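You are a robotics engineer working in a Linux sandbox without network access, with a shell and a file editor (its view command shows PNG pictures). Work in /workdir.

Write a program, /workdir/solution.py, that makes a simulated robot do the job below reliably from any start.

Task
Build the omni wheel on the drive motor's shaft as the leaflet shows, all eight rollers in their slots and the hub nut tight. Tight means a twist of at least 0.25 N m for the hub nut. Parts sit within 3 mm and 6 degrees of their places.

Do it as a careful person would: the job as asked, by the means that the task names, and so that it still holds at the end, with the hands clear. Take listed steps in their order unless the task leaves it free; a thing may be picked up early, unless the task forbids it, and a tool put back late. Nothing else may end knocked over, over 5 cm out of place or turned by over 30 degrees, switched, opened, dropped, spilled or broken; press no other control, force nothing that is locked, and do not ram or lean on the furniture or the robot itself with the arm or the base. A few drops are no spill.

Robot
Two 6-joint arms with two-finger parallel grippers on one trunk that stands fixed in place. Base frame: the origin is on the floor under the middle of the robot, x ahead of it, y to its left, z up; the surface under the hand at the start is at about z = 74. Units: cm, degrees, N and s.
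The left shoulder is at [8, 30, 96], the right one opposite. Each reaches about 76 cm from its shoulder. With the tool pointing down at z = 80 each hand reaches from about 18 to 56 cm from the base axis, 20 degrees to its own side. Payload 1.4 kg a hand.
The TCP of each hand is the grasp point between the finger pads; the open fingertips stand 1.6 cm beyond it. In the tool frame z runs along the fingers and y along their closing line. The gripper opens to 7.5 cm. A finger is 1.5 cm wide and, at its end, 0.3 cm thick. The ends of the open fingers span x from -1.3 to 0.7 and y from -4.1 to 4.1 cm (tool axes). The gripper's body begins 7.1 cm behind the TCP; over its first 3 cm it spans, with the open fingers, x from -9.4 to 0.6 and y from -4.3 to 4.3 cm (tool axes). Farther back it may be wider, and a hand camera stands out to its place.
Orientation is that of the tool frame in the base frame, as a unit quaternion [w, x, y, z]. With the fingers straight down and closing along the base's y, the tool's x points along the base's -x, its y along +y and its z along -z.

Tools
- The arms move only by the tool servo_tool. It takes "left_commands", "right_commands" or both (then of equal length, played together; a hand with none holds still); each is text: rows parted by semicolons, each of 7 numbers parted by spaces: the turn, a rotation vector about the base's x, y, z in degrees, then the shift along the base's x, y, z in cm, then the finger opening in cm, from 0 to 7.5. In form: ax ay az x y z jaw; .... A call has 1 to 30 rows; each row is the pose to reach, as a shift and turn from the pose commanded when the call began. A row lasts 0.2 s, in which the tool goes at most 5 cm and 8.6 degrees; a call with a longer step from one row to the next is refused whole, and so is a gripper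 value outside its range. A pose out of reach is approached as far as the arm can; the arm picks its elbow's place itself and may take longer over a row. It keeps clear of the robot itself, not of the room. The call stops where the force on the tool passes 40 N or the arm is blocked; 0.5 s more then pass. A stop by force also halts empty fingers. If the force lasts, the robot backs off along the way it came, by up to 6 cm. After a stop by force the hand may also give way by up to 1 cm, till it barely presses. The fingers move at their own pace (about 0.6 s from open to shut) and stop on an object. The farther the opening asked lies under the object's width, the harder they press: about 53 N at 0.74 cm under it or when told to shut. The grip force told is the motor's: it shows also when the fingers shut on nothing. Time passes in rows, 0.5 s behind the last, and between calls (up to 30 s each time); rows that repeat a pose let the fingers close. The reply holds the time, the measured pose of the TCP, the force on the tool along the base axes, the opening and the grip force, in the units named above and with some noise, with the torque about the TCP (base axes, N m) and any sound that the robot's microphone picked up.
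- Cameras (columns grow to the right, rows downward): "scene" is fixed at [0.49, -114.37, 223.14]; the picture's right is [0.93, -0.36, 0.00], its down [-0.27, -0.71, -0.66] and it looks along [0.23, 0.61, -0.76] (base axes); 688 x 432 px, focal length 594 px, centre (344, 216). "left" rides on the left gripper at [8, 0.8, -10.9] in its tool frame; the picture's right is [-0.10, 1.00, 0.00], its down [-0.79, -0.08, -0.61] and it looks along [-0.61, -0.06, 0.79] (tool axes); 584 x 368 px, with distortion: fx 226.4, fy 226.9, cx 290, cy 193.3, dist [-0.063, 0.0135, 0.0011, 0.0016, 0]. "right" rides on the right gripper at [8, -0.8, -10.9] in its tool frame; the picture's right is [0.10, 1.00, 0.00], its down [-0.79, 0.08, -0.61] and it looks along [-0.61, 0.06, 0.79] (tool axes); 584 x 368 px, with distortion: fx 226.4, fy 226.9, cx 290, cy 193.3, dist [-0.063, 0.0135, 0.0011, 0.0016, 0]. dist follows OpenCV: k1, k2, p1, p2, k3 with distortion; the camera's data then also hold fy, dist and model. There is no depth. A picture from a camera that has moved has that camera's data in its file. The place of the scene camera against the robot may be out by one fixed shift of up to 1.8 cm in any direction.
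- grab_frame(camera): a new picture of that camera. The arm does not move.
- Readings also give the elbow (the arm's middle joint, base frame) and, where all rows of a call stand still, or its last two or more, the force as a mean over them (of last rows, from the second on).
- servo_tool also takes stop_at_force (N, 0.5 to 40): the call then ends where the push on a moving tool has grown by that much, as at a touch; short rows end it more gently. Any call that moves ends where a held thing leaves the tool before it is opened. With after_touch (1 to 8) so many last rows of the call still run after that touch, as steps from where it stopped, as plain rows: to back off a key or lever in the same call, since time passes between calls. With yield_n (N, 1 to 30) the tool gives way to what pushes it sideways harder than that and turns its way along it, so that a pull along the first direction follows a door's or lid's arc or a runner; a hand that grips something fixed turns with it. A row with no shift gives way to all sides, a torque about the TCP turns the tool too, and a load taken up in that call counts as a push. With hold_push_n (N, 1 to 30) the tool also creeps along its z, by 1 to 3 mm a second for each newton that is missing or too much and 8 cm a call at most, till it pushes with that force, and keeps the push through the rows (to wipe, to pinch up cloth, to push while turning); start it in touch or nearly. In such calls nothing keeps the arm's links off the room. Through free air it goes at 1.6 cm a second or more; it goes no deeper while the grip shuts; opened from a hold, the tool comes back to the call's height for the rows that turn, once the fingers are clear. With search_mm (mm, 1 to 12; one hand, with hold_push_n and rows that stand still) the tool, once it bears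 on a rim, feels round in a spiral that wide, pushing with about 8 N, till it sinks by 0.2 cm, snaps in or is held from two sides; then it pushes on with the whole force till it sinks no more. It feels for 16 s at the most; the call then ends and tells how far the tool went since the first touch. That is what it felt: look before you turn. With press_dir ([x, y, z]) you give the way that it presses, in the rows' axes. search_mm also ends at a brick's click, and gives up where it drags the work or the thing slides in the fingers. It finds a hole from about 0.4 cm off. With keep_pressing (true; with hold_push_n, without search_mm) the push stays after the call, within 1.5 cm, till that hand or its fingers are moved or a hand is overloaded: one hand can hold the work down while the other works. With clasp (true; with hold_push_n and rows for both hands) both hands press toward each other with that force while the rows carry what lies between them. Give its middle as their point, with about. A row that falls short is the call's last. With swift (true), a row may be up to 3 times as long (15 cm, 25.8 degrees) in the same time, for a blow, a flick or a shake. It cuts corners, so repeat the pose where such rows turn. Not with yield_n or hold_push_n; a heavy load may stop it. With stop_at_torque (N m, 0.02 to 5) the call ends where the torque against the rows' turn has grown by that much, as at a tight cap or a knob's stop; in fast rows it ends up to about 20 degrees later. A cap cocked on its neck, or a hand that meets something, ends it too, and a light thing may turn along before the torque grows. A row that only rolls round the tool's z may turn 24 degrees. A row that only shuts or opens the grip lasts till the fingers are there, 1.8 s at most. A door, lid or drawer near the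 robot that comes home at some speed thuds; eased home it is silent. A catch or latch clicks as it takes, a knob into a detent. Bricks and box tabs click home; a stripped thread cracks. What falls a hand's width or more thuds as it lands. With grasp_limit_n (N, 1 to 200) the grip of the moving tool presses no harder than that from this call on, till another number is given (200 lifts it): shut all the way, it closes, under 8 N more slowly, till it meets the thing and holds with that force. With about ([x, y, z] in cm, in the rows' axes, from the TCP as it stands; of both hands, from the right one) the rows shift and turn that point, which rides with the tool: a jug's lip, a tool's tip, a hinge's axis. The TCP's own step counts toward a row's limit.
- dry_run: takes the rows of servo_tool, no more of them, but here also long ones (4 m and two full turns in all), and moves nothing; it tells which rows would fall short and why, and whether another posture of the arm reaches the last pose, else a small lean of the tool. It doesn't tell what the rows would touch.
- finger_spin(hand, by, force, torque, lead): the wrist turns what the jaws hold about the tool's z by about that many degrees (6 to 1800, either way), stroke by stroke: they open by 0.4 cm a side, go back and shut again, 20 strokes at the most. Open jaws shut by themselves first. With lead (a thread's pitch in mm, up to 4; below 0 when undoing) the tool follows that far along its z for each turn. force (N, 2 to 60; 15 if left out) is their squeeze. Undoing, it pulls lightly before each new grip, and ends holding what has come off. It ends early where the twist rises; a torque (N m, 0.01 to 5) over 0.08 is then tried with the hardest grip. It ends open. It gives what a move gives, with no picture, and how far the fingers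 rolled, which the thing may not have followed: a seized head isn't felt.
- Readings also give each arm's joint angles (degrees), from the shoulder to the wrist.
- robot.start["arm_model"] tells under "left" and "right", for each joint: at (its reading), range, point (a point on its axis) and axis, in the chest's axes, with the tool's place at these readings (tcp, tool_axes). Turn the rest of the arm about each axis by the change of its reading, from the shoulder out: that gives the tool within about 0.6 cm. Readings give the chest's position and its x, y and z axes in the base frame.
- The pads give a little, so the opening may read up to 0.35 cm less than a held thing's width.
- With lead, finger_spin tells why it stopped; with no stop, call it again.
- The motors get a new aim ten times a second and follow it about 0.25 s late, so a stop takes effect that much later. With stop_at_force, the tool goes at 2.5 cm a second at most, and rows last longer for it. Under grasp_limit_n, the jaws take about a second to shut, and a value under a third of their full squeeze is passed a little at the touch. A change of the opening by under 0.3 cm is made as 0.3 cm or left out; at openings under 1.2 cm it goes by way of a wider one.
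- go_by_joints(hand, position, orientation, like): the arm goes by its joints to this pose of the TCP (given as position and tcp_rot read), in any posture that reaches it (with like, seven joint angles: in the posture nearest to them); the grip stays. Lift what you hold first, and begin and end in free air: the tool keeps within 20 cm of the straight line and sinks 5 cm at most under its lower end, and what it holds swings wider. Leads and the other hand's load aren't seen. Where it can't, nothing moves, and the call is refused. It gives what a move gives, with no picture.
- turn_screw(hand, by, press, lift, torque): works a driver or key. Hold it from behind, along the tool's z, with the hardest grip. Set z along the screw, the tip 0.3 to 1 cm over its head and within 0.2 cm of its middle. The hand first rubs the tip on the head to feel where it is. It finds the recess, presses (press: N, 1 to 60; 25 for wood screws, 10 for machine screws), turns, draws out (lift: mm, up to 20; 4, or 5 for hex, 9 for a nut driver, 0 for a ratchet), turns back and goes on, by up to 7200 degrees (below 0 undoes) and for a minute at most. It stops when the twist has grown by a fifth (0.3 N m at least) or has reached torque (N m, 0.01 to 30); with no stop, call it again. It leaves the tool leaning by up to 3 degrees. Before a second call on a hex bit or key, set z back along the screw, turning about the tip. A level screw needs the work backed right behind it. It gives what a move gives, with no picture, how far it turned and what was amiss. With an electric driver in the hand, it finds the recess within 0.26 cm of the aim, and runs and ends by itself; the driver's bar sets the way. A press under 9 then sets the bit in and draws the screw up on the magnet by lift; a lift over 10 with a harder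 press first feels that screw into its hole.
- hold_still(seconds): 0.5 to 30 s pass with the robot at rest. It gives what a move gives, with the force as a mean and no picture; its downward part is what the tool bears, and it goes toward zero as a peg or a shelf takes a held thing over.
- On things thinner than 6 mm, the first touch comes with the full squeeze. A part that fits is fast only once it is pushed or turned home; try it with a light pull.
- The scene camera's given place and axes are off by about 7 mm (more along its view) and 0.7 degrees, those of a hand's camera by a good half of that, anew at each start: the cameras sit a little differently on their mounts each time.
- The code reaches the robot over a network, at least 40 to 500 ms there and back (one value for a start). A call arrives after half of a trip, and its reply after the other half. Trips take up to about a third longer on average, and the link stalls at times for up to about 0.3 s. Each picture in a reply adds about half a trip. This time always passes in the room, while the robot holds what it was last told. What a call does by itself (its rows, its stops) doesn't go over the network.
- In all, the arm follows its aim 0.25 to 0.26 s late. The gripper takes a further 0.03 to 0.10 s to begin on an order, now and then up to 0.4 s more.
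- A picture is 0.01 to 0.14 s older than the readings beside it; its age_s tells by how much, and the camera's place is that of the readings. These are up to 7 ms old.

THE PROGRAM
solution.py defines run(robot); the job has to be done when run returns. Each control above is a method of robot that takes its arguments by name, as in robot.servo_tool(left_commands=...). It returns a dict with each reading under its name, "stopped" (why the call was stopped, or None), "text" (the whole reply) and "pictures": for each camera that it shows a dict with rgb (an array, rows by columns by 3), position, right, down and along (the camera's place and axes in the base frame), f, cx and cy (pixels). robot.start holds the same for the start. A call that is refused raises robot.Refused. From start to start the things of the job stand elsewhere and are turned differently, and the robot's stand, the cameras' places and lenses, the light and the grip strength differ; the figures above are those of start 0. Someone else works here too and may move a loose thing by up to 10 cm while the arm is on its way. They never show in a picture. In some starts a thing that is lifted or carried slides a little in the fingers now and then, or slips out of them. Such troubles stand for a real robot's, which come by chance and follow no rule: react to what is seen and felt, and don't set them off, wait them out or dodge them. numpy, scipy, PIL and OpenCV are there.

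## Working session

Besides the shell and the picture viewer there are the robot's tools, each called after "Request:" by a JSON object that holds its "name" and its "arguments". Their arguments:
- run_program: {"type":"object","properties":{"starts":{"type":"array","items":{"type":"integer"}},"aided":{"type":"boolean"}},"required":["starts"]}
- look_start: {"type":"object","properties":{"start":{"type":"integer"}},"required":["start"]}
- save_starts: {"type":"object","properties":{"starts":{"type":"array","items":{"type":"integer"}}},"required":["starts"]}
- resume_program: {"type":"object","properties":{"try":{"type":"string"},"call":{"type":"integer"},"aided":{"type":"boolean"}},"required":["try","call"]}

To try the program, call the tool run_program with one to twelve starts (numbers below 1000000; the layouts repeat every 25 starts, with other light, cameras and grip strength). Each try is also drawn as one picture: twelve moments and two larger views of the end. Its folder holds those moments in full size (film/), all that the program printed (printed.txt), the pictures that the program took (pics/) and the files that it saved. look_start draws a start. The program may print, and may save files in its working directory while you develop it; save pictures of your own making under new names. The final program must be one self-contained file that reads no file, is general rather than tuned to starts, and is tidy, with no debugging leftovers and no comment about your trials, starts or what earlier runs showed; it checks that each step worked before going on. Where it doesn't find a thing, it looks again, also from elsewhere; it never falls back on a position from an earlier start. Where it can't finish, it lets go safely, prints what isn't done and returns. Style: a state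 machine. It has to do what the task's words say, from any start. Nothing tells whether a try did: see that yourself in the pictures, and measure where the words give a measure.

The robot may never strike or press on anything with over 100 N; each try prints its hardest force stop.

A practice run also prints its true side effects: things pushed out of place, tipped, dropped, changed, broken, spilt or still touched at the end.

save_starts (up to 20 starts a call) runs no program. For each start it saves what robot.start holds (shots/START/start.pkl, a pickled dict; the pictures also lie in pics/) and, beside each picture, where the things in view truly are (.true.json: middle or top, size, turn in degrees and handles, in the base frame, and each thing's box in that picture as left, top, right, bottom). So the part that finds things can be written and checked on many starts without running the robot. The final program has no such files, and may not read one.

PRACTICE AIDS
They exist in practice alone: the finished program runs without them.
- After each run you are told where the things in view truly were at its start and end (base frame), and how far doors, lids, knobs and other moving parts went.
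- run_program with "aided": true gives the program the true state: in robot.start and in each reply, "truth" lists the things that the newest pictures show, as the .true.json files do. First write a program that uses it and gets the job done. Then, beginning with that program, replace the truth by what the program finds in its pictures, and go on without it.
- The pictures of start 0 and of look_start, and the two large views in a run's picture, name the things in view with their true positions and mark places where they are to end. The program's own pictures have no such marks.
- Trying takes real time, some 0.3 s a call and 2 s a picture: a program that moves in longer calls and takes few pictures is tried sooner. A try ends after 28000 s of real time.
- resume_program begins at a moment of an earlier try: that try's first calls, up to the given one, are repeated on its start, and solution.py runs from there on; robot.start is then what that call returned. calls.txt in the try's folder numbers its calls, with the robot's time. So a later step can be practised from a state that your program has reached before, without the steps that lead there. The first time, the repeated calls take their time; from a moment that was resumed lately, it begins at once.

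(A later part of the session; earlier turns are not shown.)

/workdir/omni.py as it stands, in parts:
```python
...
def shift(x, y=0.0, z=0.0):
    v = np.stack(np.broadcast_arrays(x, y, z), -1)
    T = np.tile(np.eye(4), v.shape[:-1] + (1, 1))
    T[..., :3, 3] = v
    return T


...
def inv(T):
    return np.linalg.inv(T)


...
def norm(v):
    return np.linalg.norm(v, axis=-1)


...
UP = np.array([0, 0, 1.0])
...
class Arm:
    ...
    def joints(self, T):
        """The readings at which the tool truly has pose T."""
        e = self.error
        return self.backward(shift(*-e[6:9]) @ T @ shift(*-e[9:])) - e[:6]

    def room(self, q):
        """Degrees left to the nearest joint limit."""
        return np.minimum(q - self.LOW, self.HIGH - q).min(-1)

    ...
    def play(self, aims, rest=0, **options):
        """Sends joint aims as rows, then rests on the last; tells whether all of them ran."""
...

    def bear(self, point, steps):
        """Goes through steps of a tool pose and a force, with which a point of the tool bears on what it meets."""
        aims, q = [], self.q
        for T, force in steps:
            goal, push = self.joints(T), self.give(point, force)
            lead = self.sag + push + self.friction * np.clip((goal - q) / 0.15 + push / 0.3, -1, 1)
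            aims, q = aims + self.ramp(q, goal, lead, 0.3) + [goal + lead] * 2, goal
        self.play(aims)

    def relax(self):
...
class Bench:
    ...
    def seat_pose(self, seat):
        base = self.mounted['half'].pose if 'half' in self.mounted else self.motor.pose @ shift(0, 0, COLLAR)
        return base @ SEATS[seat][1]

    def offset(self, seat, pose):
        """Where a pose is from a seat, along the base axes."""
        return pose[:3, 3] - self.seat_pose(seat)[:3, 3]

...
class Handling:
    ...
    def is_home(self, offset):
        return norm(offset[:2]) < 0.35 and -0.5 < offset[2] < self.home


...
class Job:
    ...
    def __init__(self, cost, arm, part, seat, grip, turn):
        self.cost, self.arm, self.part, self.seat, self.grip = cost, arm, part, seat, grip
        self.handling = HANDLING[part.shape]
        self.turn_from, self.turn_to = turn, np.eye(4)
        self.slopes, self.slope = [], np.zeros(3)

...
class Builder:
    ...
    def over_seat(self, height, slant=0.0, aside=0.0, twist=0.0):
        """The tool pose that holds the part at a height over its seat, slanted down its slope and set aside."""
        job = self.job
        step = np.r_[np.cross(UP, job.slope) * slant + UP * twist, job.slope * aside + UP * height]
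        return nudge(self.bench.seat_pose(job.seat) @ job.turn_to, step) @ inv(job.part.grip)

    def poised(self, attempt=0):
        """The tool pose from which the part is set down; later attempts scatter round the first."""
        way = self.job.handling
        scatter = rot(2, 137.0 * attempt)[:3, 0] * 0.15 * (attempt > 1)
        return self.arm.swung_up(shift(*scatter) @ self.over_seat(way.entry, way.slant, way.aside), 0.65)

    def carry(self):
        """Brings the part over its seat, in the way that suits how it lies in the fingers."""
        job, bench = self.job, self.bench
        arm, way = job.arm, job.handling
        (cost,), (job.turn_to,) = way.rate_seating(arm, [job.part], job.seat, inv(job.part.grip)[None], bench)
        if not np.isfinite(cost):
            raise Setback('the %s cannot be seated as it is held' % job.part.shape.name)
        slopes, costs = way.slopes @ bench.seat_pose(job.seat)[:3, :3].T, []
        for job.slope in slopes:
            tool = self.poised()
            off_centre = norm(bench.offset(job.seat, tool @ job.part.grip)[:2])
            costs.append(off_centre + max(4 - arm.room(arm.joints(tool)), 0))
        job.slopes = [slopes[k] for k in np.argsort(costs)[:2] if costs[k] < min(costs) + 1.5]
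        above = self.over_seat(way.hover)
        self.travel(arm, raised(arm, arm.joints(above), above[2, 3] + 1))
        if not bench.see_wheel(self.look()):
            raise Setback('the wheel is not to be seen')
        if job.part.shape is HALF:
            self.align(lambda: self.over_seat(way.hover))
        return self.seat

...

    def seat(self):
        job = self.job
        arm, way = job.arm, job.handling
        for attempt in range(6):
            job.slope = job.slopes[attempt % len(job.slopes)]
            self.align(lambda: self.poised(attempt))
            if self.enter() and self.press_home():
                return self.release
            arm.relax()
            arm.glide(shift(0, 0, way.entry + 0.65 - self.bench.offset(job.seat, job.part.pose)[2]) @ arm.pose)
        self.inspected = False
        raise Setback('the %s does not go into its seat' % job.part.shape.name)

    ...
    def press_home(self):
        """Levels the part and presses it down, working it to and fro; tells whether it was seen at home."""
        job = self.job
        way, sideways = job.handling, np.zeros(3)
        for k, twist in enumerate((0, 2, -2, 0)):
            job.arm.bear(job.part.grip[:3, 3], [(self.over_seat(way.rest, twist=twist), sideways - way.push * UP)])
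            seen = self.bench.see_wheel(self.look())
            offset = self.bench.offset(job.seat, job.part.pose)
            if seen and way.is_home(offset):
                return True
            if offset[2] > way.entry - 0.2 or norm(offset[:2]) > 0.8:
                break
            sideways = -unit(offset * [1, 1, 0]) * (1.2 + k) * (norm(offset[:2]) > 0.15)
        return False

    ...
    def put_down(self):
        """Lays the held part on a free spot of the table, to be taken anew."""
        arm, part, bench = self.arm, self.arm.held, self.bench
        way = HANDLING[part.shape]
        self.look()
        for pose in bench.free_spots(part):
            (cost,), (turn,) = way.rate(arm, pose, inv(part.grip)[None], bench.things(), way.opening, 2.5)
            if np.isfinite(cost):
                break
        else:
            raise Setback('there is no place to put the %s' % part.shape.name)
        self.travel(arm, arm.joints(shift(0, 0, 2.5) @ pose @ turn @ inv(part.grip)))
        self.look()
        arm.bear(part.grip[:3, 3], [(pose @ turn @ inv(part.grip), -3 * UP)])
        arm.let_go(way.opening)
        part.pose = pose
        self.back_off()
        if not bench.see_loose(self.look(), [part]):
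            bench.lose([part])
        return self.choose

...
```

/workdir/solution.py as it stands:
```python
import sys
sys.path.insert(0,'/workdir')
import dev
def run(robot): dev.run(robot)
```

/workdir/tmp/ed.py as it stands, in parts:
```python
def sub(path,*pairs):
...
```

```bash
cd /workdir; cat > tmp/e1.py <<'E'
from ed import sub
sub('g_task.py',
("        slopes, costs = way.slopes @ bench.seat_pose","        above = self.over_seat(way.hover)"),"",
"""    def seat(self):
        job = self.job
        arm, way = job.arm, job.handling
        for attempt in range(6):
            job.slope = job.slopes[attempt % len(job.slopes)]
""","""    def pick_slope(self, attempt):
        \"\"\"Takes in turn the two slopes that start nearest the middle of the seat and within reach.\"\"\"
        job = self.job
        slopes, costs = job.handling.slopes @ self.bench.seat_pose(job.seat)[:3, :3].T, []
        for job.slope in slopes:
            tool = self.poised()
            off_centre = norm(self.bench.offset(job.seat, tool @ job.part.grip)[:2])
            costs.append(off_centre + max(4 - job.arm.room(job.arm.joints(tool)), 0))
        best = [k for k in np.argsort(costs)[:2] if costs[k] < min(costs) + 1.5]
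        job.slope = slopes[best[attempt % len(best)]]

    def seat(self):
        job = self.job
        arm, way = job.arm, job.handling
        for attempt in range(6):
            self.pick_slope(attempt)
""",
"""            if seen and way.is_home(offset):
""","""            if seen and way.is_home(offset - 0.06 * k * UP):      # the last of the way it drops by itself
""",
"""        arm.bear(part.grip[:3, 3], [(pose @ turn @ inv(part.grip), -3 * UP)])
""","""        arm.bear(part.grip[:3, 3], [(shift(0, 0, -0.7) @ pose @ turn @ inv(part.grip), -UP)], stop_at_force=10)
""")
sub('d_arm.py',"def bear(self, point, steps):","def bear(self, point, steps, **options):","""goal
        self.play(aims)""","""goal
        self.play(aims, **options)""")
sub('f_plan.py',"self.slopes, self.slope = [], np.zeros(3)","self.slope = np.zeros(3)")
E
cat tmp/ed.py; cd tmp && python3 e1.py; cd ..; ./build.sh; grep -n -A12 "def carry" omni.py | tail -32; cat src/c_view.py src/a_head.py
```

```text
def sub(path,*pairs):
    p='/workdir/src/'+path; s=open(p).read()
    for a,b in zip(pairs[::2],pairs[1::2]):
        if isinstance(a,tuple):
            assert s.count(a[0])==1,(s.count(a[0]),a[0]); i=s.index(a[0]); j=s.index(a[1],i); s=s[:i]+b+s[j:]
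        else:
            assert s.count(a)==1,(s.count(a),a); s=s.replace(a,b)
    open(p,'w').write(s)
57:def carry(T, points):
58-    """The points (n x 3) of a frame, as seen from outside it."""
59-    return np.asarray(points, float) @ np.swapaxes(T[..., :3, :3], -1, -2) + (
60-        T[..., None, :3, 3] if np.ndim(points) > 1 else T[..., :3, 3])
61-
62-
63-def norm(v):
64-    return np.linalg.norm(v, axis=-1)
65-
66-
67-def unit(v):
68-    return v / np.maximum(norm(v), 1e-9)[..., None]
69-
--
1458:    def carry(self):
1459-        """Brings the part over its seat, in the way that suits how it lies in the fingers."""
1460-        job, bench = self.job, self.bench
1461-        arm, way = job.arm, job.handling
1462-        (cost,), (job.turn_to,) = way.rate_seating(arm, [job.part], job.seat, inv(job.part.grip)[None], bench)
1463-        if not np.isfinite(cost):
1464-            raise Setback('the %s cannot be seated as it is held' % job.part.shape.name)
1465-        above = self.over_seat(way.hover)
1466-        self.travel(arm, raised(arm, arm.joints(above), above[2, 3] + 1))
1467-        if not bench.see_wheel(self.look()):
1468-            raise Setback('the wheel is not to be seen')
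1469-        if job.part.shape is HALF:
1470-            self.align(lambda: self.over_seat(way.hover))


# ---------------------------------------------------------------- pictures

def contrast_table():
    """For each pair of colours, the mix of channels that steps up by one from the second to the first."""
    table = np.zeros((len(COLOURS), len(COLOURS), 3))
    for (i, inner), (o, outer) in product(enumerate(COLOURS), repeat=2):
        kept, dropped = (outer, inner) if i == DARK else (inner, outer)
        mix = kept - unit(dropped) * (kept @ unit(dropped))     # blind to shadows on the dropped colour
        if norm(mix) < 10:
            mix = np.ones(3) * ((i == DARK) != (o == DARK))
        if mix.any():
            table[i, o] = mix / (mix @ (inner - outer)) * (inner + outer).sum() / 2
    return table


CONTRAST = contrast_table()


class View:
    """A hand camera's picture with its lens and its pose."""

    def __init__(self, picture, gain=1.0):
        self.rgb = (picture['rgb'] * gain).astype(np.float32)
        self.size = np.array(self.rgb.shape[1::-1])
        self.focal = np.array([picture['f'], picture.get('fy', picture['f'])])
        self.centre = np.array([picture['cx'], picture['cy']])
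        self.dist = np.array(picture.get('dist', np.zeros(5)), float)
        axes = np.array([picture['right'], picture['down'], picture['along']]).T
        self.pose = frame(Rotation.from_matrix(axes).as_matrix(), picture['position'])
        self.hidden = np.zeros(self.rgb.shape[:2], bool)      # covered by the hand and what it holds

    @property
    def eye(self):
        return self.pose[:3, 3]

    def project(self, points):
        X = (points - self.eye) @ self.pose[:3, :3]
        xy = X[..., :2] / np.maximum(X[..., 2:], 0.3)
        x, y = np.moveaxis(xy / np.maximum(norm(xy)[..., None] / 2.5, 1), -1, 0)
        k1, k2, p1, p2 = self.dist[:4]
        r2 = x * x + y * y
        g = 1 + k1 * r2 + k2 * r2 * r2
        return np.stack([x * g + 2 * p1 * x * y + p2 * (r2 + 2 * x * x),
                         y * g + p1 * (r2 + 2 * y * y) + 2 * p2 * x * y], -1) * self.focal + self.centre

    def rays(self, pixels):
        K = np.array([[self.focal[0], 0, self.centre[0]], [0, self.focal[1], self.centre[1]], [0, 0, 1]])
        xy = cv2.undistortPoints(np.array(pixels, float).reshape(-1, 1, 2), K, self.dist).reshape(-1, 2)
        return unit(np.c_[xy, np.ones(len(xy))]) @ self.pose[:3, :3].T

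    def ground(self, pixels, height):
        """Where the pixels' rays meet a level plane."""
        rays = self.rays(pixels)
        return self.eye + rays * ((height - self.eye[2]) / np.minimum(rays[:, 2], -1e-3))[:, None]

    def open_at(self, pixels, hidden=None):
        """Which pixels lie in the picture and are not covered."""
        u, v = np.moveaxis(np.clip(pixels.round(), 0, self.size - 1).astype(int), -1, 0)
        inside = ((pixels > 2) & (pixels < self.size - 3)).all(-1)
        return inside & ~(self.hidden if hidden is None else hidden)[v, u]

    def outline(self, things, solids=()):
        mask = np.zeros(self.rgb.shape[:2], np.uint8)
        for corners in [carry(t.pose, c) for t in things for c in t.shape.corners] + list(solids):
            hull = cv2.convexHull((self.project(corners) * 8).round().astype(np.int32))
            cv2.fillConvexPoly(mask, hull, 1, shift=3)
        return mask

    @cached_property
    def hues(self):
        """Each pixel's nearest colour regardless of brightness; all colourless ones count as grey."""
        rgb = cv2.GaussianBlur(self.rgb, (0, 0), 0.7) + 0.5
        known = COLOURS[:DARK] / COLOURS[:DARK].sum(1, keepdims=True)
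        hues = ((known ** 2).sum(1) - 2 * (rgb / rgb.sum(2, keepdims=True)) @ known.T).argmin(2)
        return np.where((hues == WOOD) & (rgb.mean(2) < 28), GREY, hues)

    def blobs(self, colour, least, most, known):
        """Table points of the patches of a colour, other than on known things, with an area (cm2) in the range."""
        alike = (GREY, DARK, STEEL) if colour == GREY else (colour,)
        taken = self.outline([], [carry(t.pose, corners) for t in known
                                  for corners, c in zip(t.shape.corners, t.shape.colours) if c in alike])
        mask = (self.hues == min(colour, GREY)) & ~self.hidden & (cv2.dilate(taken, np.ones((5, 5))) == 0)
        if colour == DARK:
            mask &= cv2.GaussianBlur(self.rgb.mean(2), (0, 0), 0.7) < 62
        mask = cv2.morphologyEx(mask.astype(np.uint8), cv2.MORPH_OPEN if colour == DARK else cv2.MORPH_CLOSE,
                                np.ones((3, 3)))
        count, labels, stats, _ = cv2.connectedComponentsWithStats(mask)
        for k in 1 + np.flatnonzero(stats[1:count, cv2.CC_STAT_AREA] > 30):
            pixels = np.argwhere(labels == k)[:, ::-1]
            middle = pixels.mean(0)
            a, b, c = self.ground(middle + [[0, 0], [1, 0], [0, 1]], TABLE + 1)
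            area = len(pixels) * norm(np.cross(b - a, c - a))
            if least < area < most and (a[:2] > BENCH[0]).all() and (a[:2] < BENCH[1]).all():
                yield a

    def match(self, shape, pose, turns, reach):
        """Slides the shape's outline over the table; gives the best score (up to 1) and its pose."""
        colour = min(shape.colours[0], GREY)
        pad = reach + 1
        layers = [np.pad(np.where(self.hidden, 0.5, self.hues == c).astype(np.float32), pad, constant_values=0.5)
                  for c in (colour, WOOD)]
        best = (-1.0, pose)
        for T in pose @ rot(2, np.asarray(turns, float)):
            body = self.outline([Thing(shape, T)])
            grown = cv2.dilate(body, np.ones((11, 11)))
            ring = grown - cv2.dilate(body, np.ones((5, 5)))
            if body.sum() < 20 or ring.sum() < 20:
                continue
            u, v, w, h = cv2.boundingRect(grown)
            window = np.s_[v + pad - reach:v + h + pad + reach, u + pad - reach:u + w + pad + reach]
            scores = sum(cv2.matchTemplate(layer[window], (mask[v:v + h, u:u + w] / mask.sum()).astype(np.float32),
                                           cv2.TM_CCORR) for layer, mask in zip(layers, (body, ring))) - 1
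            _, score, _, offset = cv2.minMaxLoc(scores)
            if score > best[0]:
                middle = np.array([u + w / 2, v + h / 2])
                start, end = self.ground([middle, middle + offset - reach], T[2, 3] + 0.5)
                best = (score, shift(*(end - start)) @ T)
        return best


class Fit:
    """Moves a rigid group of things till their edges lie on those of a picture.

    The first thing starts at the prior pose and is held to it by the covariance sigma of turn and shift.
    seen is how much edge should show, quality the share of it that was found.
    """

    def __init__(self, view, group, others, prior, sigma, ranges=(12, 8, 5, 3, 2, 2), hidden=None):
        self.view, self.group, self.others, self.shape = view, group, others, group[0].shape
        self.hidden = view.hidden if hidden is None else hidden
        self.pose, self.bias = prior, 0.0       # the bias is how far all edges seem pushed outward
        self.quality = self.evidence = self.seen = 0.0
        self.information = np.zeros((6, 6))
        stiffness = np.diag([0.0] * 6 + [6.0])
        stiffness[:6, :6] = inv(sigma)
        for k, reach in enumerate(ranges):
            if k in (0, len(ranges) - 2) and not self.sample_edges():
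                return
            target, strength = self.measure(reach)
            for _ in range(3):
                miss, J = self.linearise(target)
                weight = self.share * np.minimum(strength / 0.2, 1) / ((0.35 * reach) ** 2 + (1.4 * miss) ** 2)
                H = J.T @ (J * weight[:, None])
                pull = J.T @ (weight * miss) + stiffness @ np.r_[gap(self.pose, prior), self.bias]
                step = -np.linalg.solve(H + stiffness, pull)
                self.pose, self.bias = nudge(self.pose, step), self.bias + step[6]
        self.information = H[:6, :6] - np.outer(H[6, :6], H[6, :6]) / (H[6, 6] + stiffness[6, 6])
        found = self.share * (strength > 0) * (np.abs(miss) < 1.0)
        self.seen = self.share[self.signed].sum()
        self.quality = found[self.signed].sum() / max(self.seen, 4.0)
        self.evidence = (found * np.minimum(strength / 0.1, 1) - 0.4 * self.share).sum()

    @property
    def motion(self):
        return self.pose @ inv(self.group[0].pose)

    def adopt(self, things):
        """Moves the things as the fit has moved its group."""
        motion = self.motion
        for thing in things:
            thing.pose = motion @ thing.pose

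    def sample_edges(self):
        """Lists the edge points that should show, with their outward normals and colours."""
        view = self.view
        group = [thing.moved(self.motion) for thing in self.group]
        edges = np.vstack([np.c_[carry(t.pose, t.shape.edges[:, :3]),
                                 (t.shape.edges[:, 3:12].reshape(-1, 3) @ t.pose[:3, :3].T).reshape(-1, 9),
                                 t.shape.edges[:, 12]] for t in group])
        sight = edges[:, :3] - view.eye
        first, second = (edges[:, 6:9] * sight).sum(1) < 0, (edges[:, 9:12] * sight).sum(1) < 0
        smooth = (edges[:, 6:9] * edges[:, 9:12]).sum(1) > 0.9
        keep = np.where(smooth, first != second, first | second)
        keep &= view.open_at(view.project(edges[:, :3]), self.hidden)
        if keep.sum() < 8:
            return False
        edges, sight = edges[keep], sight[keep]
        pixels = view.project(edges[:, :3])
        along = view.project(edges[:, :3] + edges[:, 3:6] * edges[:, 12:]) - pixels
        normal = unit(along[:, ::-1] * [1, -1])
        rays = view.rays(pixels + np.array([-1.6, -0.25, 0.25, 1.6])[:, None, None] * normal)
        depth, colour, facing = cast(group + self.others, view.eye, rays)
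        depth, colour, facing = np.minimum(depth, 1e3).reshape(4, -1), colour.reshape(4, -1), facing.reshape(4, -1, 3)
        flip = depth[2] < depth[1]
        inner, outer = np.where(flip, colour[[2, 1]], colour[[1, 2]])
        shows = (inner != outer) | ((facing[1] * facing[2]).sum(1) < 0.8) | (np.abs(depth[1] - depth[2]) > 0.8)
        keep = (shows & (colour[0] == colour[1]) & (colour[2] == colour[3]) & (inner != WOOD)
                & (np.abs(depth[1:3].min(0) - norm(sight)) < 0.6))
        self.points = carry(inv(self.pose), edges[keep, :3])
        self.normal = np.where(flip[:, None], -normal, normal)[keep]
        self.mix = CONTRAST[inner[keep], outer[keep]]
        self.signed = self.mix.any(1)
        self.share = np.minimum(norm(along[keep]) / 4, 1)
        return keep.sum() >= 8

    def measure(self, reach):
        """Seeks each edge along its normal; gives the pixels found and their strength, zero for none."""
        pixels = self.view.project(carry(self.pose, self.points))
        offsets = np.arange(-reach - 2, reach + 2.01, 0.5)
        track = pixels[:, None] + offsets[:, None] * self.normal[:, None]
        across = self.normal[:, None, ::-1] * [1, -1]
        rgb = sum(cv2.remap(self.view.rgb, (track + k * across).astype(np.float32), None, cv2.INTER_LINEAR)
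                  for k in (-1, 0, 1)) / 3
        light = rgb.sum(2) + 15
        contrast = (rgb * self.mix[:, None]).sum(2) / light.mean(1, keepdims=True)
        signal = np.where(self.signed[:, None], contrast, np.log(light))
        slope = -2 * gaussian_filter1d(signal, 1.2, axis=1, order=1)
        slope = np.where(self.signed[:, None], slope, np.abs(slope) * (reach <= 2))
        peak = (slope > 0.04) & (slope >= np.roll(slope, 1, 1)) & (slope >= np.roll(slope, -1, 1))
        score = slope * np.exp(-0.5 * (offsets / reach) ** 2) * peak * self.view.open_at(track, self.hidden)
        best = score[:, 4:-4].argmax(1) + 4
        a, b, c = (slope[np.arange(len(best)), best + k] for k in (-1, 0, 1))
        good = score[np.arange(len(best)), best] > 0
        offset = offsets[best] + good * 0.25 * (a - c) / np.minimum(a - 2 * b + c, -1e-6)
        return pixels + offset[:, None] * self.normal, b * good

    def linearise(self, target):
        points = carry(self.pose, self.points)
        arm = points - self.pose[:3, 3]
        moves = [np.cross(np.radians(e), arm) for e in np.eye(3)] + list(np.eye(3))
        pixels = self.view.project(points)
        J = [((self.view.project(points + 0.01 * move) - pixels) * self.normal).sum(1) / 0.01 for move in moves]
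        miss = ((pixels - target) * self.normal).sum(1) + self.bias * self.signed
        return miss, np.stack(J + [1.0 * self.signed], 1)


def best_fit(view, group, others, priors, sigma, enough, **options):
    """The best of the fits from several poses; one whose quality is enough ends the search."""
    fits = []
    for prior in priors:
        fits.append(Fit(view, group, others, prior, sigma, **options))
        if fits[-1].quality > enough:
            return fits[-1]
    return max(fits, key=lambda fit: fit.evidence)


def spread(turn, move, pose=np.eye(4)):
    """Covariance from the spreads of turn and shift along the axes of a pose."""
    A = np.kron(np.eye(2), pose[:3, :3])
    return A @ np.diag(np.r_[np.ones(3) * turn, np.ones(3) * move] ** 2) @ A.T
"""Builds the omni wheel on the motor shaft: slotted half, eight rollers, cover, hub nut.

Everything is found with the hand cameras by fitting the parts' outlines to the pictures.
A survey calibrates both arms; every grasp and insertion is then corrected from a close look.
Units are cm, degrees and newtons; poses are 4x4 matrices, often stacked in arrays.
"""
from collections import Counter
from dataclasses import dataclass
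from functools import cached_property
from itertools import islice, product

import cv2
import numpy as np
from scipy.ndimage import gaussian_filter1d
from scipy.optimize import least_squares, linear_sum_assignment
from scipy.spatial import ConvexHull
from scipy.spatial.transform import Rotation

TABLE = 74.0
BENCH = np.array([[21.0, -54.0], [73.0, 64.0]])   # the part of the table top that is searched


class Setback(Exception):
    """A step did not work; the state machine looks at things afresh and goes on."""


# ---------------------------------------------------------------- rigid geometry

def rot(axis, degrees):
    """Turn about axis 0, 1 or 2."""
    a = np.radians(degrees)
    T = np.tile(np.eye(4), np.shape(a) + (1, 1))
    i, j = (axis + 1) % 3, (axis + 2) % 3
    T[..., i, i] = T[..., j, j] = np.cos(a)
    T[..., j, i] = np.sin(a)
    T[..., i, j] = -np.sin(a)
    return T


def shift(x, y=0.0, z=0.0):
    v = np.stack(np.broadcast_arrays(x, y, z), -1)
    T = np.tile(np.eye(4), v.shape[:-1] + (1, 1))
    T[..., :3, 3] = v
    return T


def frame(R, p):
    T = shift(*p)
    T[:3, :3] = R
    return T


def inv(T):
    return np.linalg.inv(T)


def carry(T, points):
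    """The points (n x 3) of a frame, as seen from outside it."""
    return np.asarray(points, float) @ np.swapaxes(T[..., :3, :3], -1, -2) + (
        T[..., None, :3, 3] if np.ndim(points) > 1 else T[..., :3, 3])


def norm(v):
    return np.linalg.norm(v, axis=-1)


def unit(v):
    return v / np.maximum(norm(v), 1e-9)[..., None]


def gap(A, B):
    """Turn vector and shift that take pose B to pose A."""
    R = A[..., :3, :3] @ np.swapaxes(B[..., :3, :3], -1, -2)
    turn = Rotation.from_matrix(R.reshape(-1, 3, 3)).as_rotvec(degrees=True)
    return np.concatenate([turn.reshape(R.shape[:-1]), A[..., :3, 3] - B[..., :3, 3]], -1)


def nudge(T, step):
    """The inverse of gap: pose T turned about its own origin and shifted."""
    R = Rotation.from_rotvec(np.array(step[:3], float), degrees=True).as_matrix()
    return frame(R @ T[:3, :3], T[:3, 3] + step[3:6])


def heading(T):
    return np.degrees(np.arctan2(T[..., 1, 0], T[..., 0, 0]))


def tilt(T):
    return np.degrees(np.arccos(np.clip(T[..., 2, 2], -1, 1)))


def level(T, height):
    """Pose T set upright at the given height."""
    return shift(T[0, 3], T[1, 3], height) @ rot(2, heading(T))


def unrolled(T):
    """Pose T turned about its x till its y is level."""
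    return T @ rot(0, np.degrees(np.arctan2(-T[2, 1], T[2, 2])))


def wrap(angle, period=360.0):
    return (angle + period / 2) % period - period / 2


UP = np.array([0, 0, 1.0])
DOWN = rot(1, 180.0)      # the tool pointing down
```

```bash
cd /workdir; cp omni.py solution.py
```

```text
(no output)
```

Request:
{"name": "run_program", "arguments": {"starts": [10]}}

```text
start 10: the program ran to its end; ended at 1147 s after 553 calls; force stops 0; side effects: none; picture: runs/034_start10/film.png
truly, at the start (base frame, cm): slotted wheel half middle [56.3, 30.0, 75.4], turned 54.0 degrees; wheel cover middle [32.1, 2.5, 74.9], turned -69.0 degrees; roller middle [42.3, 48.0, 76.1], turned -99.0 degrees; roller middle [46.8, 47.3, 76.1], turned -99.0 degrees; roller middle [51.3, 46.6, 76.1], turned -99.0 degrees; roller middle [55.9, 45.9, 76.1], turned -99.0 degrees; roller middle [34.9, -28.8, 76.1], turned -60.0 degrees; roller middle [38.9, -26.5, 76.1], turned -60.0 degrees; roller middle [42.9, -24.2, 76.1], turned -60.0 degrees; roller middle [46.9, -22.0, 76.1], turned -60.0 degrees; roller cradle middle [41.0, -25.3, 75.1], turned -60.0 degrees
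truly, at the end (base frame, cm): slotted wheel half middle [49.5, 10.0, 83.2], turned 0.0 degrees; wheel cover middle [49.5, 10.0, 83.9], turned -180.0 degrees; roller middle [55.5, 10.0, 82.6], turned 90.0 degrees; roller middle [53.7, 5.7, 82.6], turned -135.0 degrees; roller middle [49.4, 16.0, 82.6], turned -180.0 degrees; roller middle [53.7, 14.2, 82.6], turned 135.0 degrees; roller middle [45.2, 14.3, 82.6], turned 45.0 degrees; roller middle [43.5, 10.0, 82.6], turned 90.0 degrees; roller middle [49.5, 4.0, 82.6], turned 0.0 degrees; roller middle [45.2, 5.8, 82.6], turned -45.0 degrees; hub nut middle [49.5, 10.0, 85.7], turned -159.0 degrees; roller cradle middle [49.1, 46.9, 75.1], turned -99.0 degrees; roller cradle middle [40.3, -25.8, 75.1], turned -60.0 degrees; link middle [39.0, -76.0, 75.9], turned -90.0 degrees; parts board middle [44.7, -76.0, 74.8], turned -90.0 degrees
Setback: the cradle is not where it was
The wheel is built and its nut is tight.
```

View /workdir/runs/034_start10/film.png

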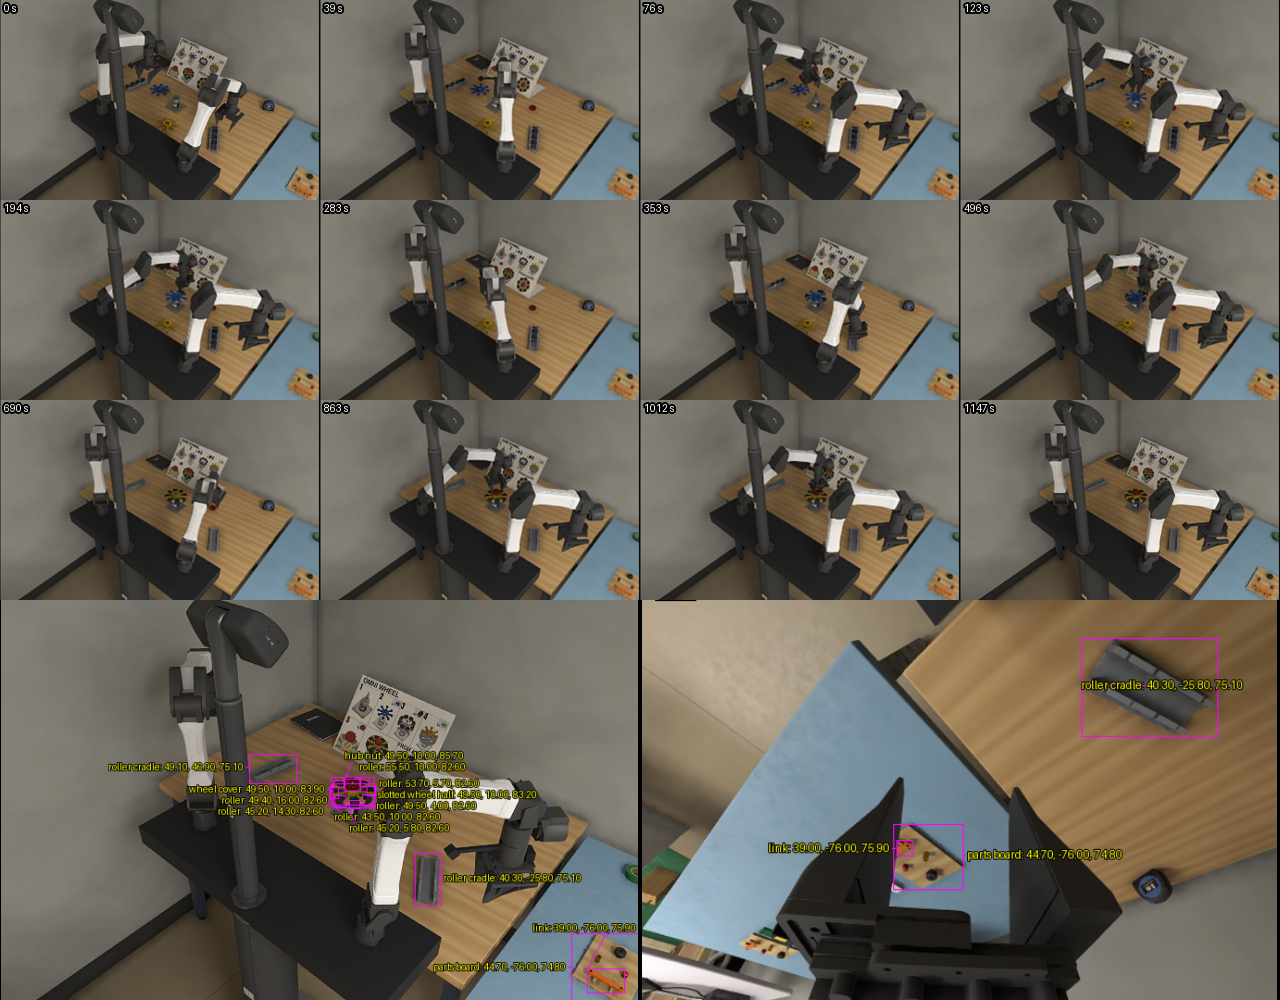

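```bash
cd /workdir; cp dev_solution.py solution.py; cat solution.py; cat runs/034_start10/printed.txt; tail -5 runs/034_start10/calls.txt | cut -c1-300
```

```text
import sys
sys.path.insert(0,'/workdir')
import dev
def run(robot): dev.run(robot)
Setback: the cradle is not where it was
The wheel is built and its nut is tight.
549 1138.8 s servo_tool
550 1138.8 s grab_frame
551 1142.2 s servo_tool
552 1142.2 s grab_frame
553 1147.0 s servo_tool
```

Request:
{"name": "run_program", "arguments": {"starts": [12,14,15,19,20,21,22,24], "aided": true}}

```text
start 12: the program ran to its end; ended at 1027 s after 484 calls; force stops 0; side effects: none; picture: runs/035_start12/film.png
truly, at the start (base frame, cm): slotted wheel half middle [55.3, 28.1, 75.4], turned 105.0 degrees; wheel cover middle [40.7, -8.8, 74.9], turned 53.0 degrees; roller middle [37.9, 43.3, 76.1], turned -72.0 degrees; roller middle [42.3, 44.7, 76.1], turned -72.0 degrees; roller middle [46.6, 46.1, 76.1], turned -72.0 degrees; roller middle [51.0, 47.6, 76.1], turned -72.0 degrees; roller middle [44.7, -33.6, 76.1], turned -64.0 degrees; roller middle [48.8, -31.6, 76.1], turned -64.0 degrees; roller middle [53.0, -29.6, 76.1], turned -64.0 degrees; roller middle [57.1, -27.6, 76.1], turned -64.0 degrees; hub nut middle [62.0, -4.8, 74.9], turned -95.0 degrees; roller cradle middle [51.0, -30.6, 75.1], turned -64.0 degrees; roller cradle middle [44.5, 45.4, 75.1], turned -72.0 degrees; link middle [39.0, -76.0, 75.9], turned -90.0 degrees
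truly, at the end (base frame, cm): slotted wheel half middle [49.5, 10.0, 83.2], turned 90.0 degrees; wheel cover middle [49.5, 10.0, 83.9], turned 90.0 degrees; roller middle [55.5, 10.1, 82.6], turned 90.0 degrees; roller middle [45.3, 14.2, 82.6], turned -135.0 degrees; roller middle [49.5, 16.0, 82.6], turned -180.0 degrees; roller middle [53.8, 14.2, 82.6], turned 136.0 degrees; roller middle [53.8, 5.7, 82.6], turned 46.0 degrees; roller middle [43.6, 9.9, 82.6], turned 90.0 degrees; roller middle [49.6, 4.0, 82.6], turned 0.0 degrees; roller middle [45.3, 5.7, 82.6], turned -45.0 degrees; hub nut middle [49.5, 10.0, 85.7], turned -99.0 degrees; roller cradle middle [44.6, 45.5, 75.1], turned -72.0 degrees; roller cradle middle [50.9, -30.7, 75.1], turned -64.0 degrees; parts board middle [44.7, -76.0, 74.8], turned -90.0 degrees
The wheel is built and its nut is tight.
half:1/1/1 roller:8/8/8 cover:1/1/1 nut:1/1/1 real 506 s

start 14: the program ran to its end; ended at 1090 s after 500 calls; force stops 0; side effects: none; picture: runs/035_start14/film.png
truly, at the start (base frame, cm): slotted wheel half middle [47.9, 21.8, 75.4], turned -135.0 degrees; wheel cover middle [59.1, -14.3, 74.9], turned -94.0 degrees; roller middle [49.3, 37.8, 76.1], turned -96.0 degrees; roller middle [53.9, 37.3, 76.1], turned -96.0 degrees; roller middle [58.5, 36.8, 76.1], turned -96.0 degrees; roller middle [63.0, 36.4, 76.1], turned -96.0 degrees; roller middle [44.2, -40.0, 76.1], turned -100.0 degrees; roller middle [48.8, -40.8, 76.1], turned -100.0 degrees; roller middle [53.3, -41.6, 76.1], turned -100.0 degrees; roller middle [57.8, -42.4, 76.1], turned -100.0 degrees; hub nut middle [44.0, -17.7, 74.9], turned 77.0 degrees; roller cradle middle [51.1, -41.2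, 75.1], turned -100.0 degrees; roller cradle middle [56.2, 37.1, 75.1], turned -96.0 degrees
truly, at the end (base frame, cm): slotted wheel half middle [49.5, 0.0, 83.2], turned 180.0 degrees; wheel cover middle [49.5, 0.0, 83.9], turned -90.0 degrees; roller middle [45.3, 4.3, 82.6], turned -135.0 degrees; roller middle [53.7, 4.2, 82.6], turned 135.0 degrees; roller middle [55.5, 0.0, 82.6], turned 90.0 degrees; roller middle [49.5, 6.0, 82.6], turned 180.0 degrees; roller middle [53.7, -4.2, 82.6], turned -135.0 degrees; roller middle [49.5, -6.0, 82.6], turned 180.0 degrees; roller middle [45.3, -4.2, 82.6], turned 135.0 degrees; roller middle [43.5, 0.1, 82.6], turned 90.0 degrees; hub nut middle [49.5, 0.0, 85.7], turned 47.0 degrees; roller cradle middle [50.7, -41.1, 75.1], turned -100.0 degrees; roller cradle middle [56.1, 37.1, 75.1], turned -96.0 degrees
The wheel is built and its nut is tight.
half:1/1/1 roller:9/8/8 cover:1/1/1 nut:4/1/1 real 527 s

start 15: the program ran to its end; ended at 1308 s after 577 calls; force stops 0; side effects: none; picture: runs/035_start15/film.png
truly, at the start (base frame, cm): slotted wheel half middle [53.2, 21.6, 75.4], turned -14.0 degrees; wheel cover middle [37.2, -5.3, 74.9], turned 101.0 degrees; roller middle [43.0, 39.1, 76.1], turned -65.0 degrees; roller middle [47.1, 41.1, 76.1], turned -65.0 degrees; roller middle [51.3, 43.0, 76.1], turned -65.0 degrees; roller middle [55.5, 44.9, 76.1], turned -65.0 degrees; roller middle [49.0, -36.5, 76.1], turned -61.0 degrees; roller middle [53.0, -34.2, 76.1], turned -61.0 degrees; roller middle [57.0, -32.0, 76.1], turned -61.0 degrees; roller middle [61.0, -29.7, 76.1], turned -61.0 degrees; hub nut middle [38.8, -39.2, 74.9], turned 4.0 degrees; roller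 cradle middle [49.3, 42.0, 75.1], turned -65.0 degrees; roller cradle middle [55.0, -33.1, 75.1], turned -61.0 degrees
truly, at the end (base frame, cm): slotted wheel half middle [54.5, 5.0, 83.2], turned -89.0 degrees; wheel cover middle [54.5, 5.0, 83.9], turned -179.0 degrees; roller middle [58.7, 9.3, 82.6], turned -44.0 degrees; roller middle [60.5, 5.2, 82.6], turned 91.0 degrees; roller middle [58.9, 0.9, 82.6], turned -134.0 degrees; roller middle [54.4, 11.0, 82.6], turned -179.0 degrees; roller middle [50.2, 9.1, 82.6], turned 46.0 degrees; roller middle [54.6, -1.0, 82.6], turned 1.0 degrees; roller middle [50.3, 0.7, 82.6], turned -43.0 degrees; roller middle [48.5, 4.9, 82.6], turned 91.0 degrees; hub nut middle [54.5, 5.0, 85.7], turned -28.0 degrees; roller cradle middle [49.5, 42.1, 75.1], turned -65.0 degrees; roller cradle middle [54.4, -33.5, 75.1], turned -61.0 degrees
@123 Setback: the cradle has moved
@129 Setback: the cradle is not where it was
The wheel is built and its nut is tight.
half:2/1/1 roller:9/8/8 cover:1/1/1 nut:1/1/1 real 615 s

start 19: the program ran to its end; ended at 1276 s after 539 calls; force stops 0; side effects: none; picture: runs/035_start19/film.png
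truly, at the start (base frame, cm): slotted wheel half middle [47.8, 22.1, 75.4], turned 65.0 degrees; wheel cover middle [39.8, -10.0, 74.9], turned -24.0 degrees; roller middle [52.4, 40.6, 76.1], turned -98.0 degrees; roller middle [57.0, 40.0, 76.1], turned -98.0 degrees; roller middle [61.5, 39.4, 76.1], turned -98.0 degrees; roller middle [66.1, 38.8, 76.1], turned -98.0 degrees; roller middle [47.0, -27.1, 76.1], turned -119.0 degrees; roller middle [51.0, -29.3, 76.1], turned -119.0 degrees; roller middle [55.1, -31.6, 76.1], turned -119.0 degrees; roller middle [59.1, -33.8, 76.1], turned -119.0 degrees; hub nut middle [53.5, -15.9, 74.9], turned -69.0 degrees; roller cradle middle [53.1, -30.5, 75.1], turned -119.0 degrees
truly, at the end (base frame, cm): slotted wheel half middle [49.5, 5.0, 83.2], turned 0.0 degrees; wheel cover middle [49.5, 5.0, 83.9], turned 0.0 degrees; roller middle [45.4, 9.3, 82.6], turned -136.0 degrees; roller middle [49.6, 11.0, 82.6], turned 179.0 degrees; roller middle [55.5, 5.0, 82.6], turned 89.0 degrees; roller middle [53.8, 9.2, 82.6], turned 135.0 degrees; roller middle [53.7, 0.7, 82.6], turned -135.0 degrees; roller middle [49.4, -1.0, 82.6], turned 180.0 degrees; roller middle [45.3, 0.8, 82.6], turned -45.0 degrees; roller middle [43.5, 5.1, 82.6], turned -91.0 degrees; hub nut middle [49.5, 5.0, 85.7], turned -71.0 degrees; roller cradle middle [53.0, -30.5, 75.1], turned -119.0 degrees; roller cradle middle [59.5, 39.6, 75.1], turned -98.0 degrees
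@42 Setback: the slotted half is not where it was
The wheel is built and its nut is tight.
half:1/1/1 roller:9/8/8 cover:1/1/1 nut:2/1/1 real 584 s

start 20: the program ran to its end; ended at 1090 s after 532 calls; force stops 0; side effects: none; picture: runs/035_start20/film.png
truly, at the start (base frame, cm): slotted wheel half middle [33.7, 34.1, 75.4], turned -15.0 degrees; wheel cover middle [55.0, 5.6, 74.9], turned -177.0 degrees; roller middle [30.0, 53.2, 76.1], turned -109.0 degrees; roller middle [34.3, 51.7, 76.1], turned -109.0 degrees; roller middle [38.7, 50.2, 76.1], turned -109.0 degrees; roller middle [43.0, 48.7, 76.1], turned -109.0 degrees; roller middle [36.0, -19.6, 76.1], turned -55.0 degrees; roller middle [39.8, -16.9, 76.1], turned -55.0 degrees; roller middle [43.6, -14.3, 76.1], turned -55.0 degrees; roller middle [47.3, -11.7, 76.1], turned -55.0 degrees; hub nut middle [44.5, -28.5, 74.9], turned -179.0 degrees; roller cradle middle [41.7, -15.6, 75.1], turned -55.0 degrees; roller cradle middle [36.6, 50.9, 75.1], turned -109.0 degrees; parts board middle [39.7, -71.0, 74.8], turned -90.0 degrees; tape measure middle [83.0, -32.0, 77.3], turned -65.0 degrees
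truly, at the end (base frame, cm): slotted wheel half middle [44.5, 15.0, 83.2], turned -92.0 degrees; wheel cover middle [44.5, 15.0, 83.9], turned 177.0 degrees; roller middle [40.5, 19.5, 82.6], turned -137.0 degrees; roller middle [48.6, 10.6, 82.6], turned -138.0 degrees; roller middle [44.7, 21.0, 82.6], turned 178.0 degrees; roller middle [50.5, 14.7, 82.6], turned 87.0 degrees; roller middle [48.9, 19.1, 82.6], turned -48.0 degrees; roller middle [44.3, 9.0, 82.6], turned 178.0 degrees; roller middle [38.5, 15.3, 82.6], turned -92.0 degrees; roller middle [40.1, 11.0, 82.6], turned 133.0 degrees; hub nut middle [44.5, 15.0, 85.7], turned -158.0 degrees; roller cradle middle [36.7, 50.9, 75.1], turned -109.0 degrees; link middle [34.0, -71.0, 75.9], turned -90.0 degrees; parts board middle [39.7, -71.0, 74.8], turned -90.0 degrees; roller cradle middle [41.9, -15.3, 75.1], turned -56.0 degrees
@336 Setback: the hub nut slipped out of the fingers
The wheel is built and its nut is tight.
half:1/1/1 roller:8/8/8 cover:1/1/1 nut:2/2/1 real 556 s

start 21: the program ran to its end; ended at 1252 s after 526 calls; force stops 0; side effects: none; picture: runs/035_start21/film.png
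truly, at the start (base frame, cm): slotted wheel half middle [34.7, 9.1, 75.4], turned -23.0 degrees; wheel cover middle [53.5, -12.8, 74.9], turned -47.0 degrees; roller middle [44.1, 39.0, 76.1], turned -128.0 degrees; roller middle [47.7, 36.2, 76.1], turned -128.0 degrees; roller middle [51.4, 33.3, 76.1], turned -128.0 degrees; roller middle [55.0, 30.5, 76.1], turned -128.0 degrees; roller middle [46.4, -35.7, 76.1], turned -111.0 degrees; roller middle [50.7, -37.4, 76.1], turned -111.0 degrees; roller middle [55.0, -39.0, 76.1], turned -111.0 degrees; roller middle [59.3, -40.7, 76.1], turned -111.0 degrees; hub nut middle [30.2, -30.2, 74.9], turned -25.0 degrees; roller cradle middle [52.9, -38.2, 75.1], turned -111.0 degrees; roller cradle middle [49.6, 34.7, 75.1], turned -128.0 degrees
truly, at the end (base frame, cm): slotted wheel half middle [49.5, 0.0, 83.2], turned -90.0 degrees; wheel cover middle [49.5, 0.0, 83.9], turned -90.0 degrees; roller middle [53.7, 4.3, 82.6], turned 135.0 degrees; roller middle [55.5, 0.1, 82.6], turned 90.0 degrees; roller middle [45.3, 4.2, 82.6], turned -135.0 degrees; roller middle [49.5, 6.0, 82.6], turned -180.0 degrees; roller middle [53.8, -4.2, 82.6], turned -135.0 degrees; roller middle [49.5, -6.0, 82.6], turned -180.0 degrees; roller middle [45.3, -4.3, 82.6], turned 135.0 degrees; roller middle [43.5, 0.0, 82.6], turned -90.0 degrees; hub nut middle [49.5, 0.0, 85.7], turned -103.0 degrees; roller cradle middle [49.6, 34.7, 75.1], turned -128.0 degrees; roller cradle middle [52.5, -38.1, 75.1], turned -111.0 degrees
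@42 Setback: the slotted half is not where it was
The wheel is built and its nut is tight.
half:1/1/1 roller:8/8/8 cover:1/1/1 nut:5/1/1 real 567 s

start 22: the program ran to its end; ended at 1417 s after 648 calls; force stops 0; side effects: none; picture: runs/035_start22/film.png
truly, at the start (base frame, cm): slotted wheel half middle [54.4, 17.5, 75.4], turned -147.0 degrees; wheel cover middle [52.1, -17.9, 74.9], turned -115.0 degrees; roller middle [40.2, 33.8, 76.1], turned -66.0 degrees; roller middle [44.4, 35.7, 76.1], turned -66.0 degrees; roller middle [48.6, 37.6, 76.1], turned -66.0 degrees; roller middle [52.8, 39.5, 76.1], turned -66.0 degrees; roller middle [52.6, -35.4, 76.1], turned -114.0 degrees; roller middle [56.8, -37.3, 76.1], turned -114.0 degrees; roller middle [61.0, -39.2, 76.1], turned -114.0 degrees; roller middle [65.2, -41.1, 76.1], turned -114.0 degrees; hub nut middle [34.3, -30.2, 74.9], turned -56.0 degrees; roller cradle middle [46.6, 36.7, 75.1], turned -66.0 degrees; roller cradle middle [58.9, -38.2, 75.1], turned -114.0 degrees
truly, at the end (base frame, cm): slotted wheel half middle [54.5, 0.0, 83.2], turned 180.0 degrees; wheel cover middle [54.4, 0.0, 83.9], turned -90.0 degrees; roller middle [58.7, 4.3, 82.6], turned -45.0 degrees; roller middle [48.4, 0.0, 82.6], turned -90.0 degrees; roller middle [54.5, 6.0, 82.6], turned 0.0 degrees; roller middle [50.2, 4.2, 82.6], turned -135.0 degrees; roller middle [50.3, -4.2, 82.6], turned -45.0 degrees; roller middle [58.7, -4.2, 82.6], turned -135.0 degrees; roller middle [54.5, -6.0, 82.6], turned 180.0 degrees; roller middle [60.5, 0.0, 82.6], turned -90.0 degrees; hub nut middle [54.5, 0.0, 85.7], turned -129.0 degrees; roller cradle middle [46.3, 36.6, 75.1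], turned -66.0 degrees; roller cradle middle [58.9, -38.2, 75.1], turned -114.0 degrees
@319 Setback: the cover is not where it was
The wheel is built and its nut is tight.
half:1/1/1 roller:8/8/8 cover:1/1/1 nut:6/6/1 real 624 s

start 24: the program ran to its end; ended at 1080 s after 516 calls; force stops 0; side effects: none; picture: runs/035_start24/film.png
truly, at the start (base frame, cm): slotted wheel half middle [59.2, 13.9, 75.4], turned -139.0 degrees; wheel cover middle [57.1, -16.6, 74.9], turned 137.0 degrees; roller middle [36.7, 35.3, 76.1], turned -115.0 degrees; roller middle [40.9, 33.3, 76.1], turned -115.0 degrees; roller middle [45.1, 31.4, 76.1], turned -115.0 degrees; roller middle [49.2, 29.4, 76.1], turned -115.0 degrees; roller middle [40.4, -35.1, 76.1], turned -119.0 degrees; roller middle [44.4, -37.4, 76.1], turned -119.0 degrees; roller middle [48.4, -39.6, 76.1], turned -119.0 degrees; roller middle [52.5, -41.8, 76.1], turned -119.0 degrees; hub nut middle [34.3, -12.8, 74.9], turned 132.0 degrees; roller cradle middle [46.5, -38.5, 75.1], turned -119.0 degrees; roller cradle middle [43.0, 32.3, 75.1], turned -115.0 degrees
truly, at the end (base frame, cm): slotted wheel half middle [49.5, -5.0, 83.2], turned -178.0 degrees; wheel cover middle [49.5, -5.0, 83.9], turned 92.0 degrees; roller middle [45.1, -0.9, 82.6], turned -133.0 degrees; roller middle [49.3, 1.0, 82.6], turned -178.0 degrees; roller middle [53.6, -0.6, 82.6], turned 137.0 degrees; roller middle [43.5, -5.1, 82.6], turned 92.0 degrees; roller middle [55.5, -4.9, 82.6], turned -88.0 degrees; roller middle [53.8, -9.2, 82.6], turned -133.0 degrees; roller middle [49.7, -11.0, 82.6], turned -179.0 degrees; roller middle [45.3, -9.4, 82.6], turned 137.0 degrees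; hub nut middle [49.5, -5.0, 85.7], turned 81.0 degrees; roller cradle middle [46.6, -38.5, 75.1], turned -119.0 degrees; roller cradle middle [42.8, 32.5, 75.1], turned -116.0 degrees
The wheel is built and its nut is tight.
half:2/1/1 roller:9/8/8 cover:1/1/1 nut:1/1/1 real 527 s
```

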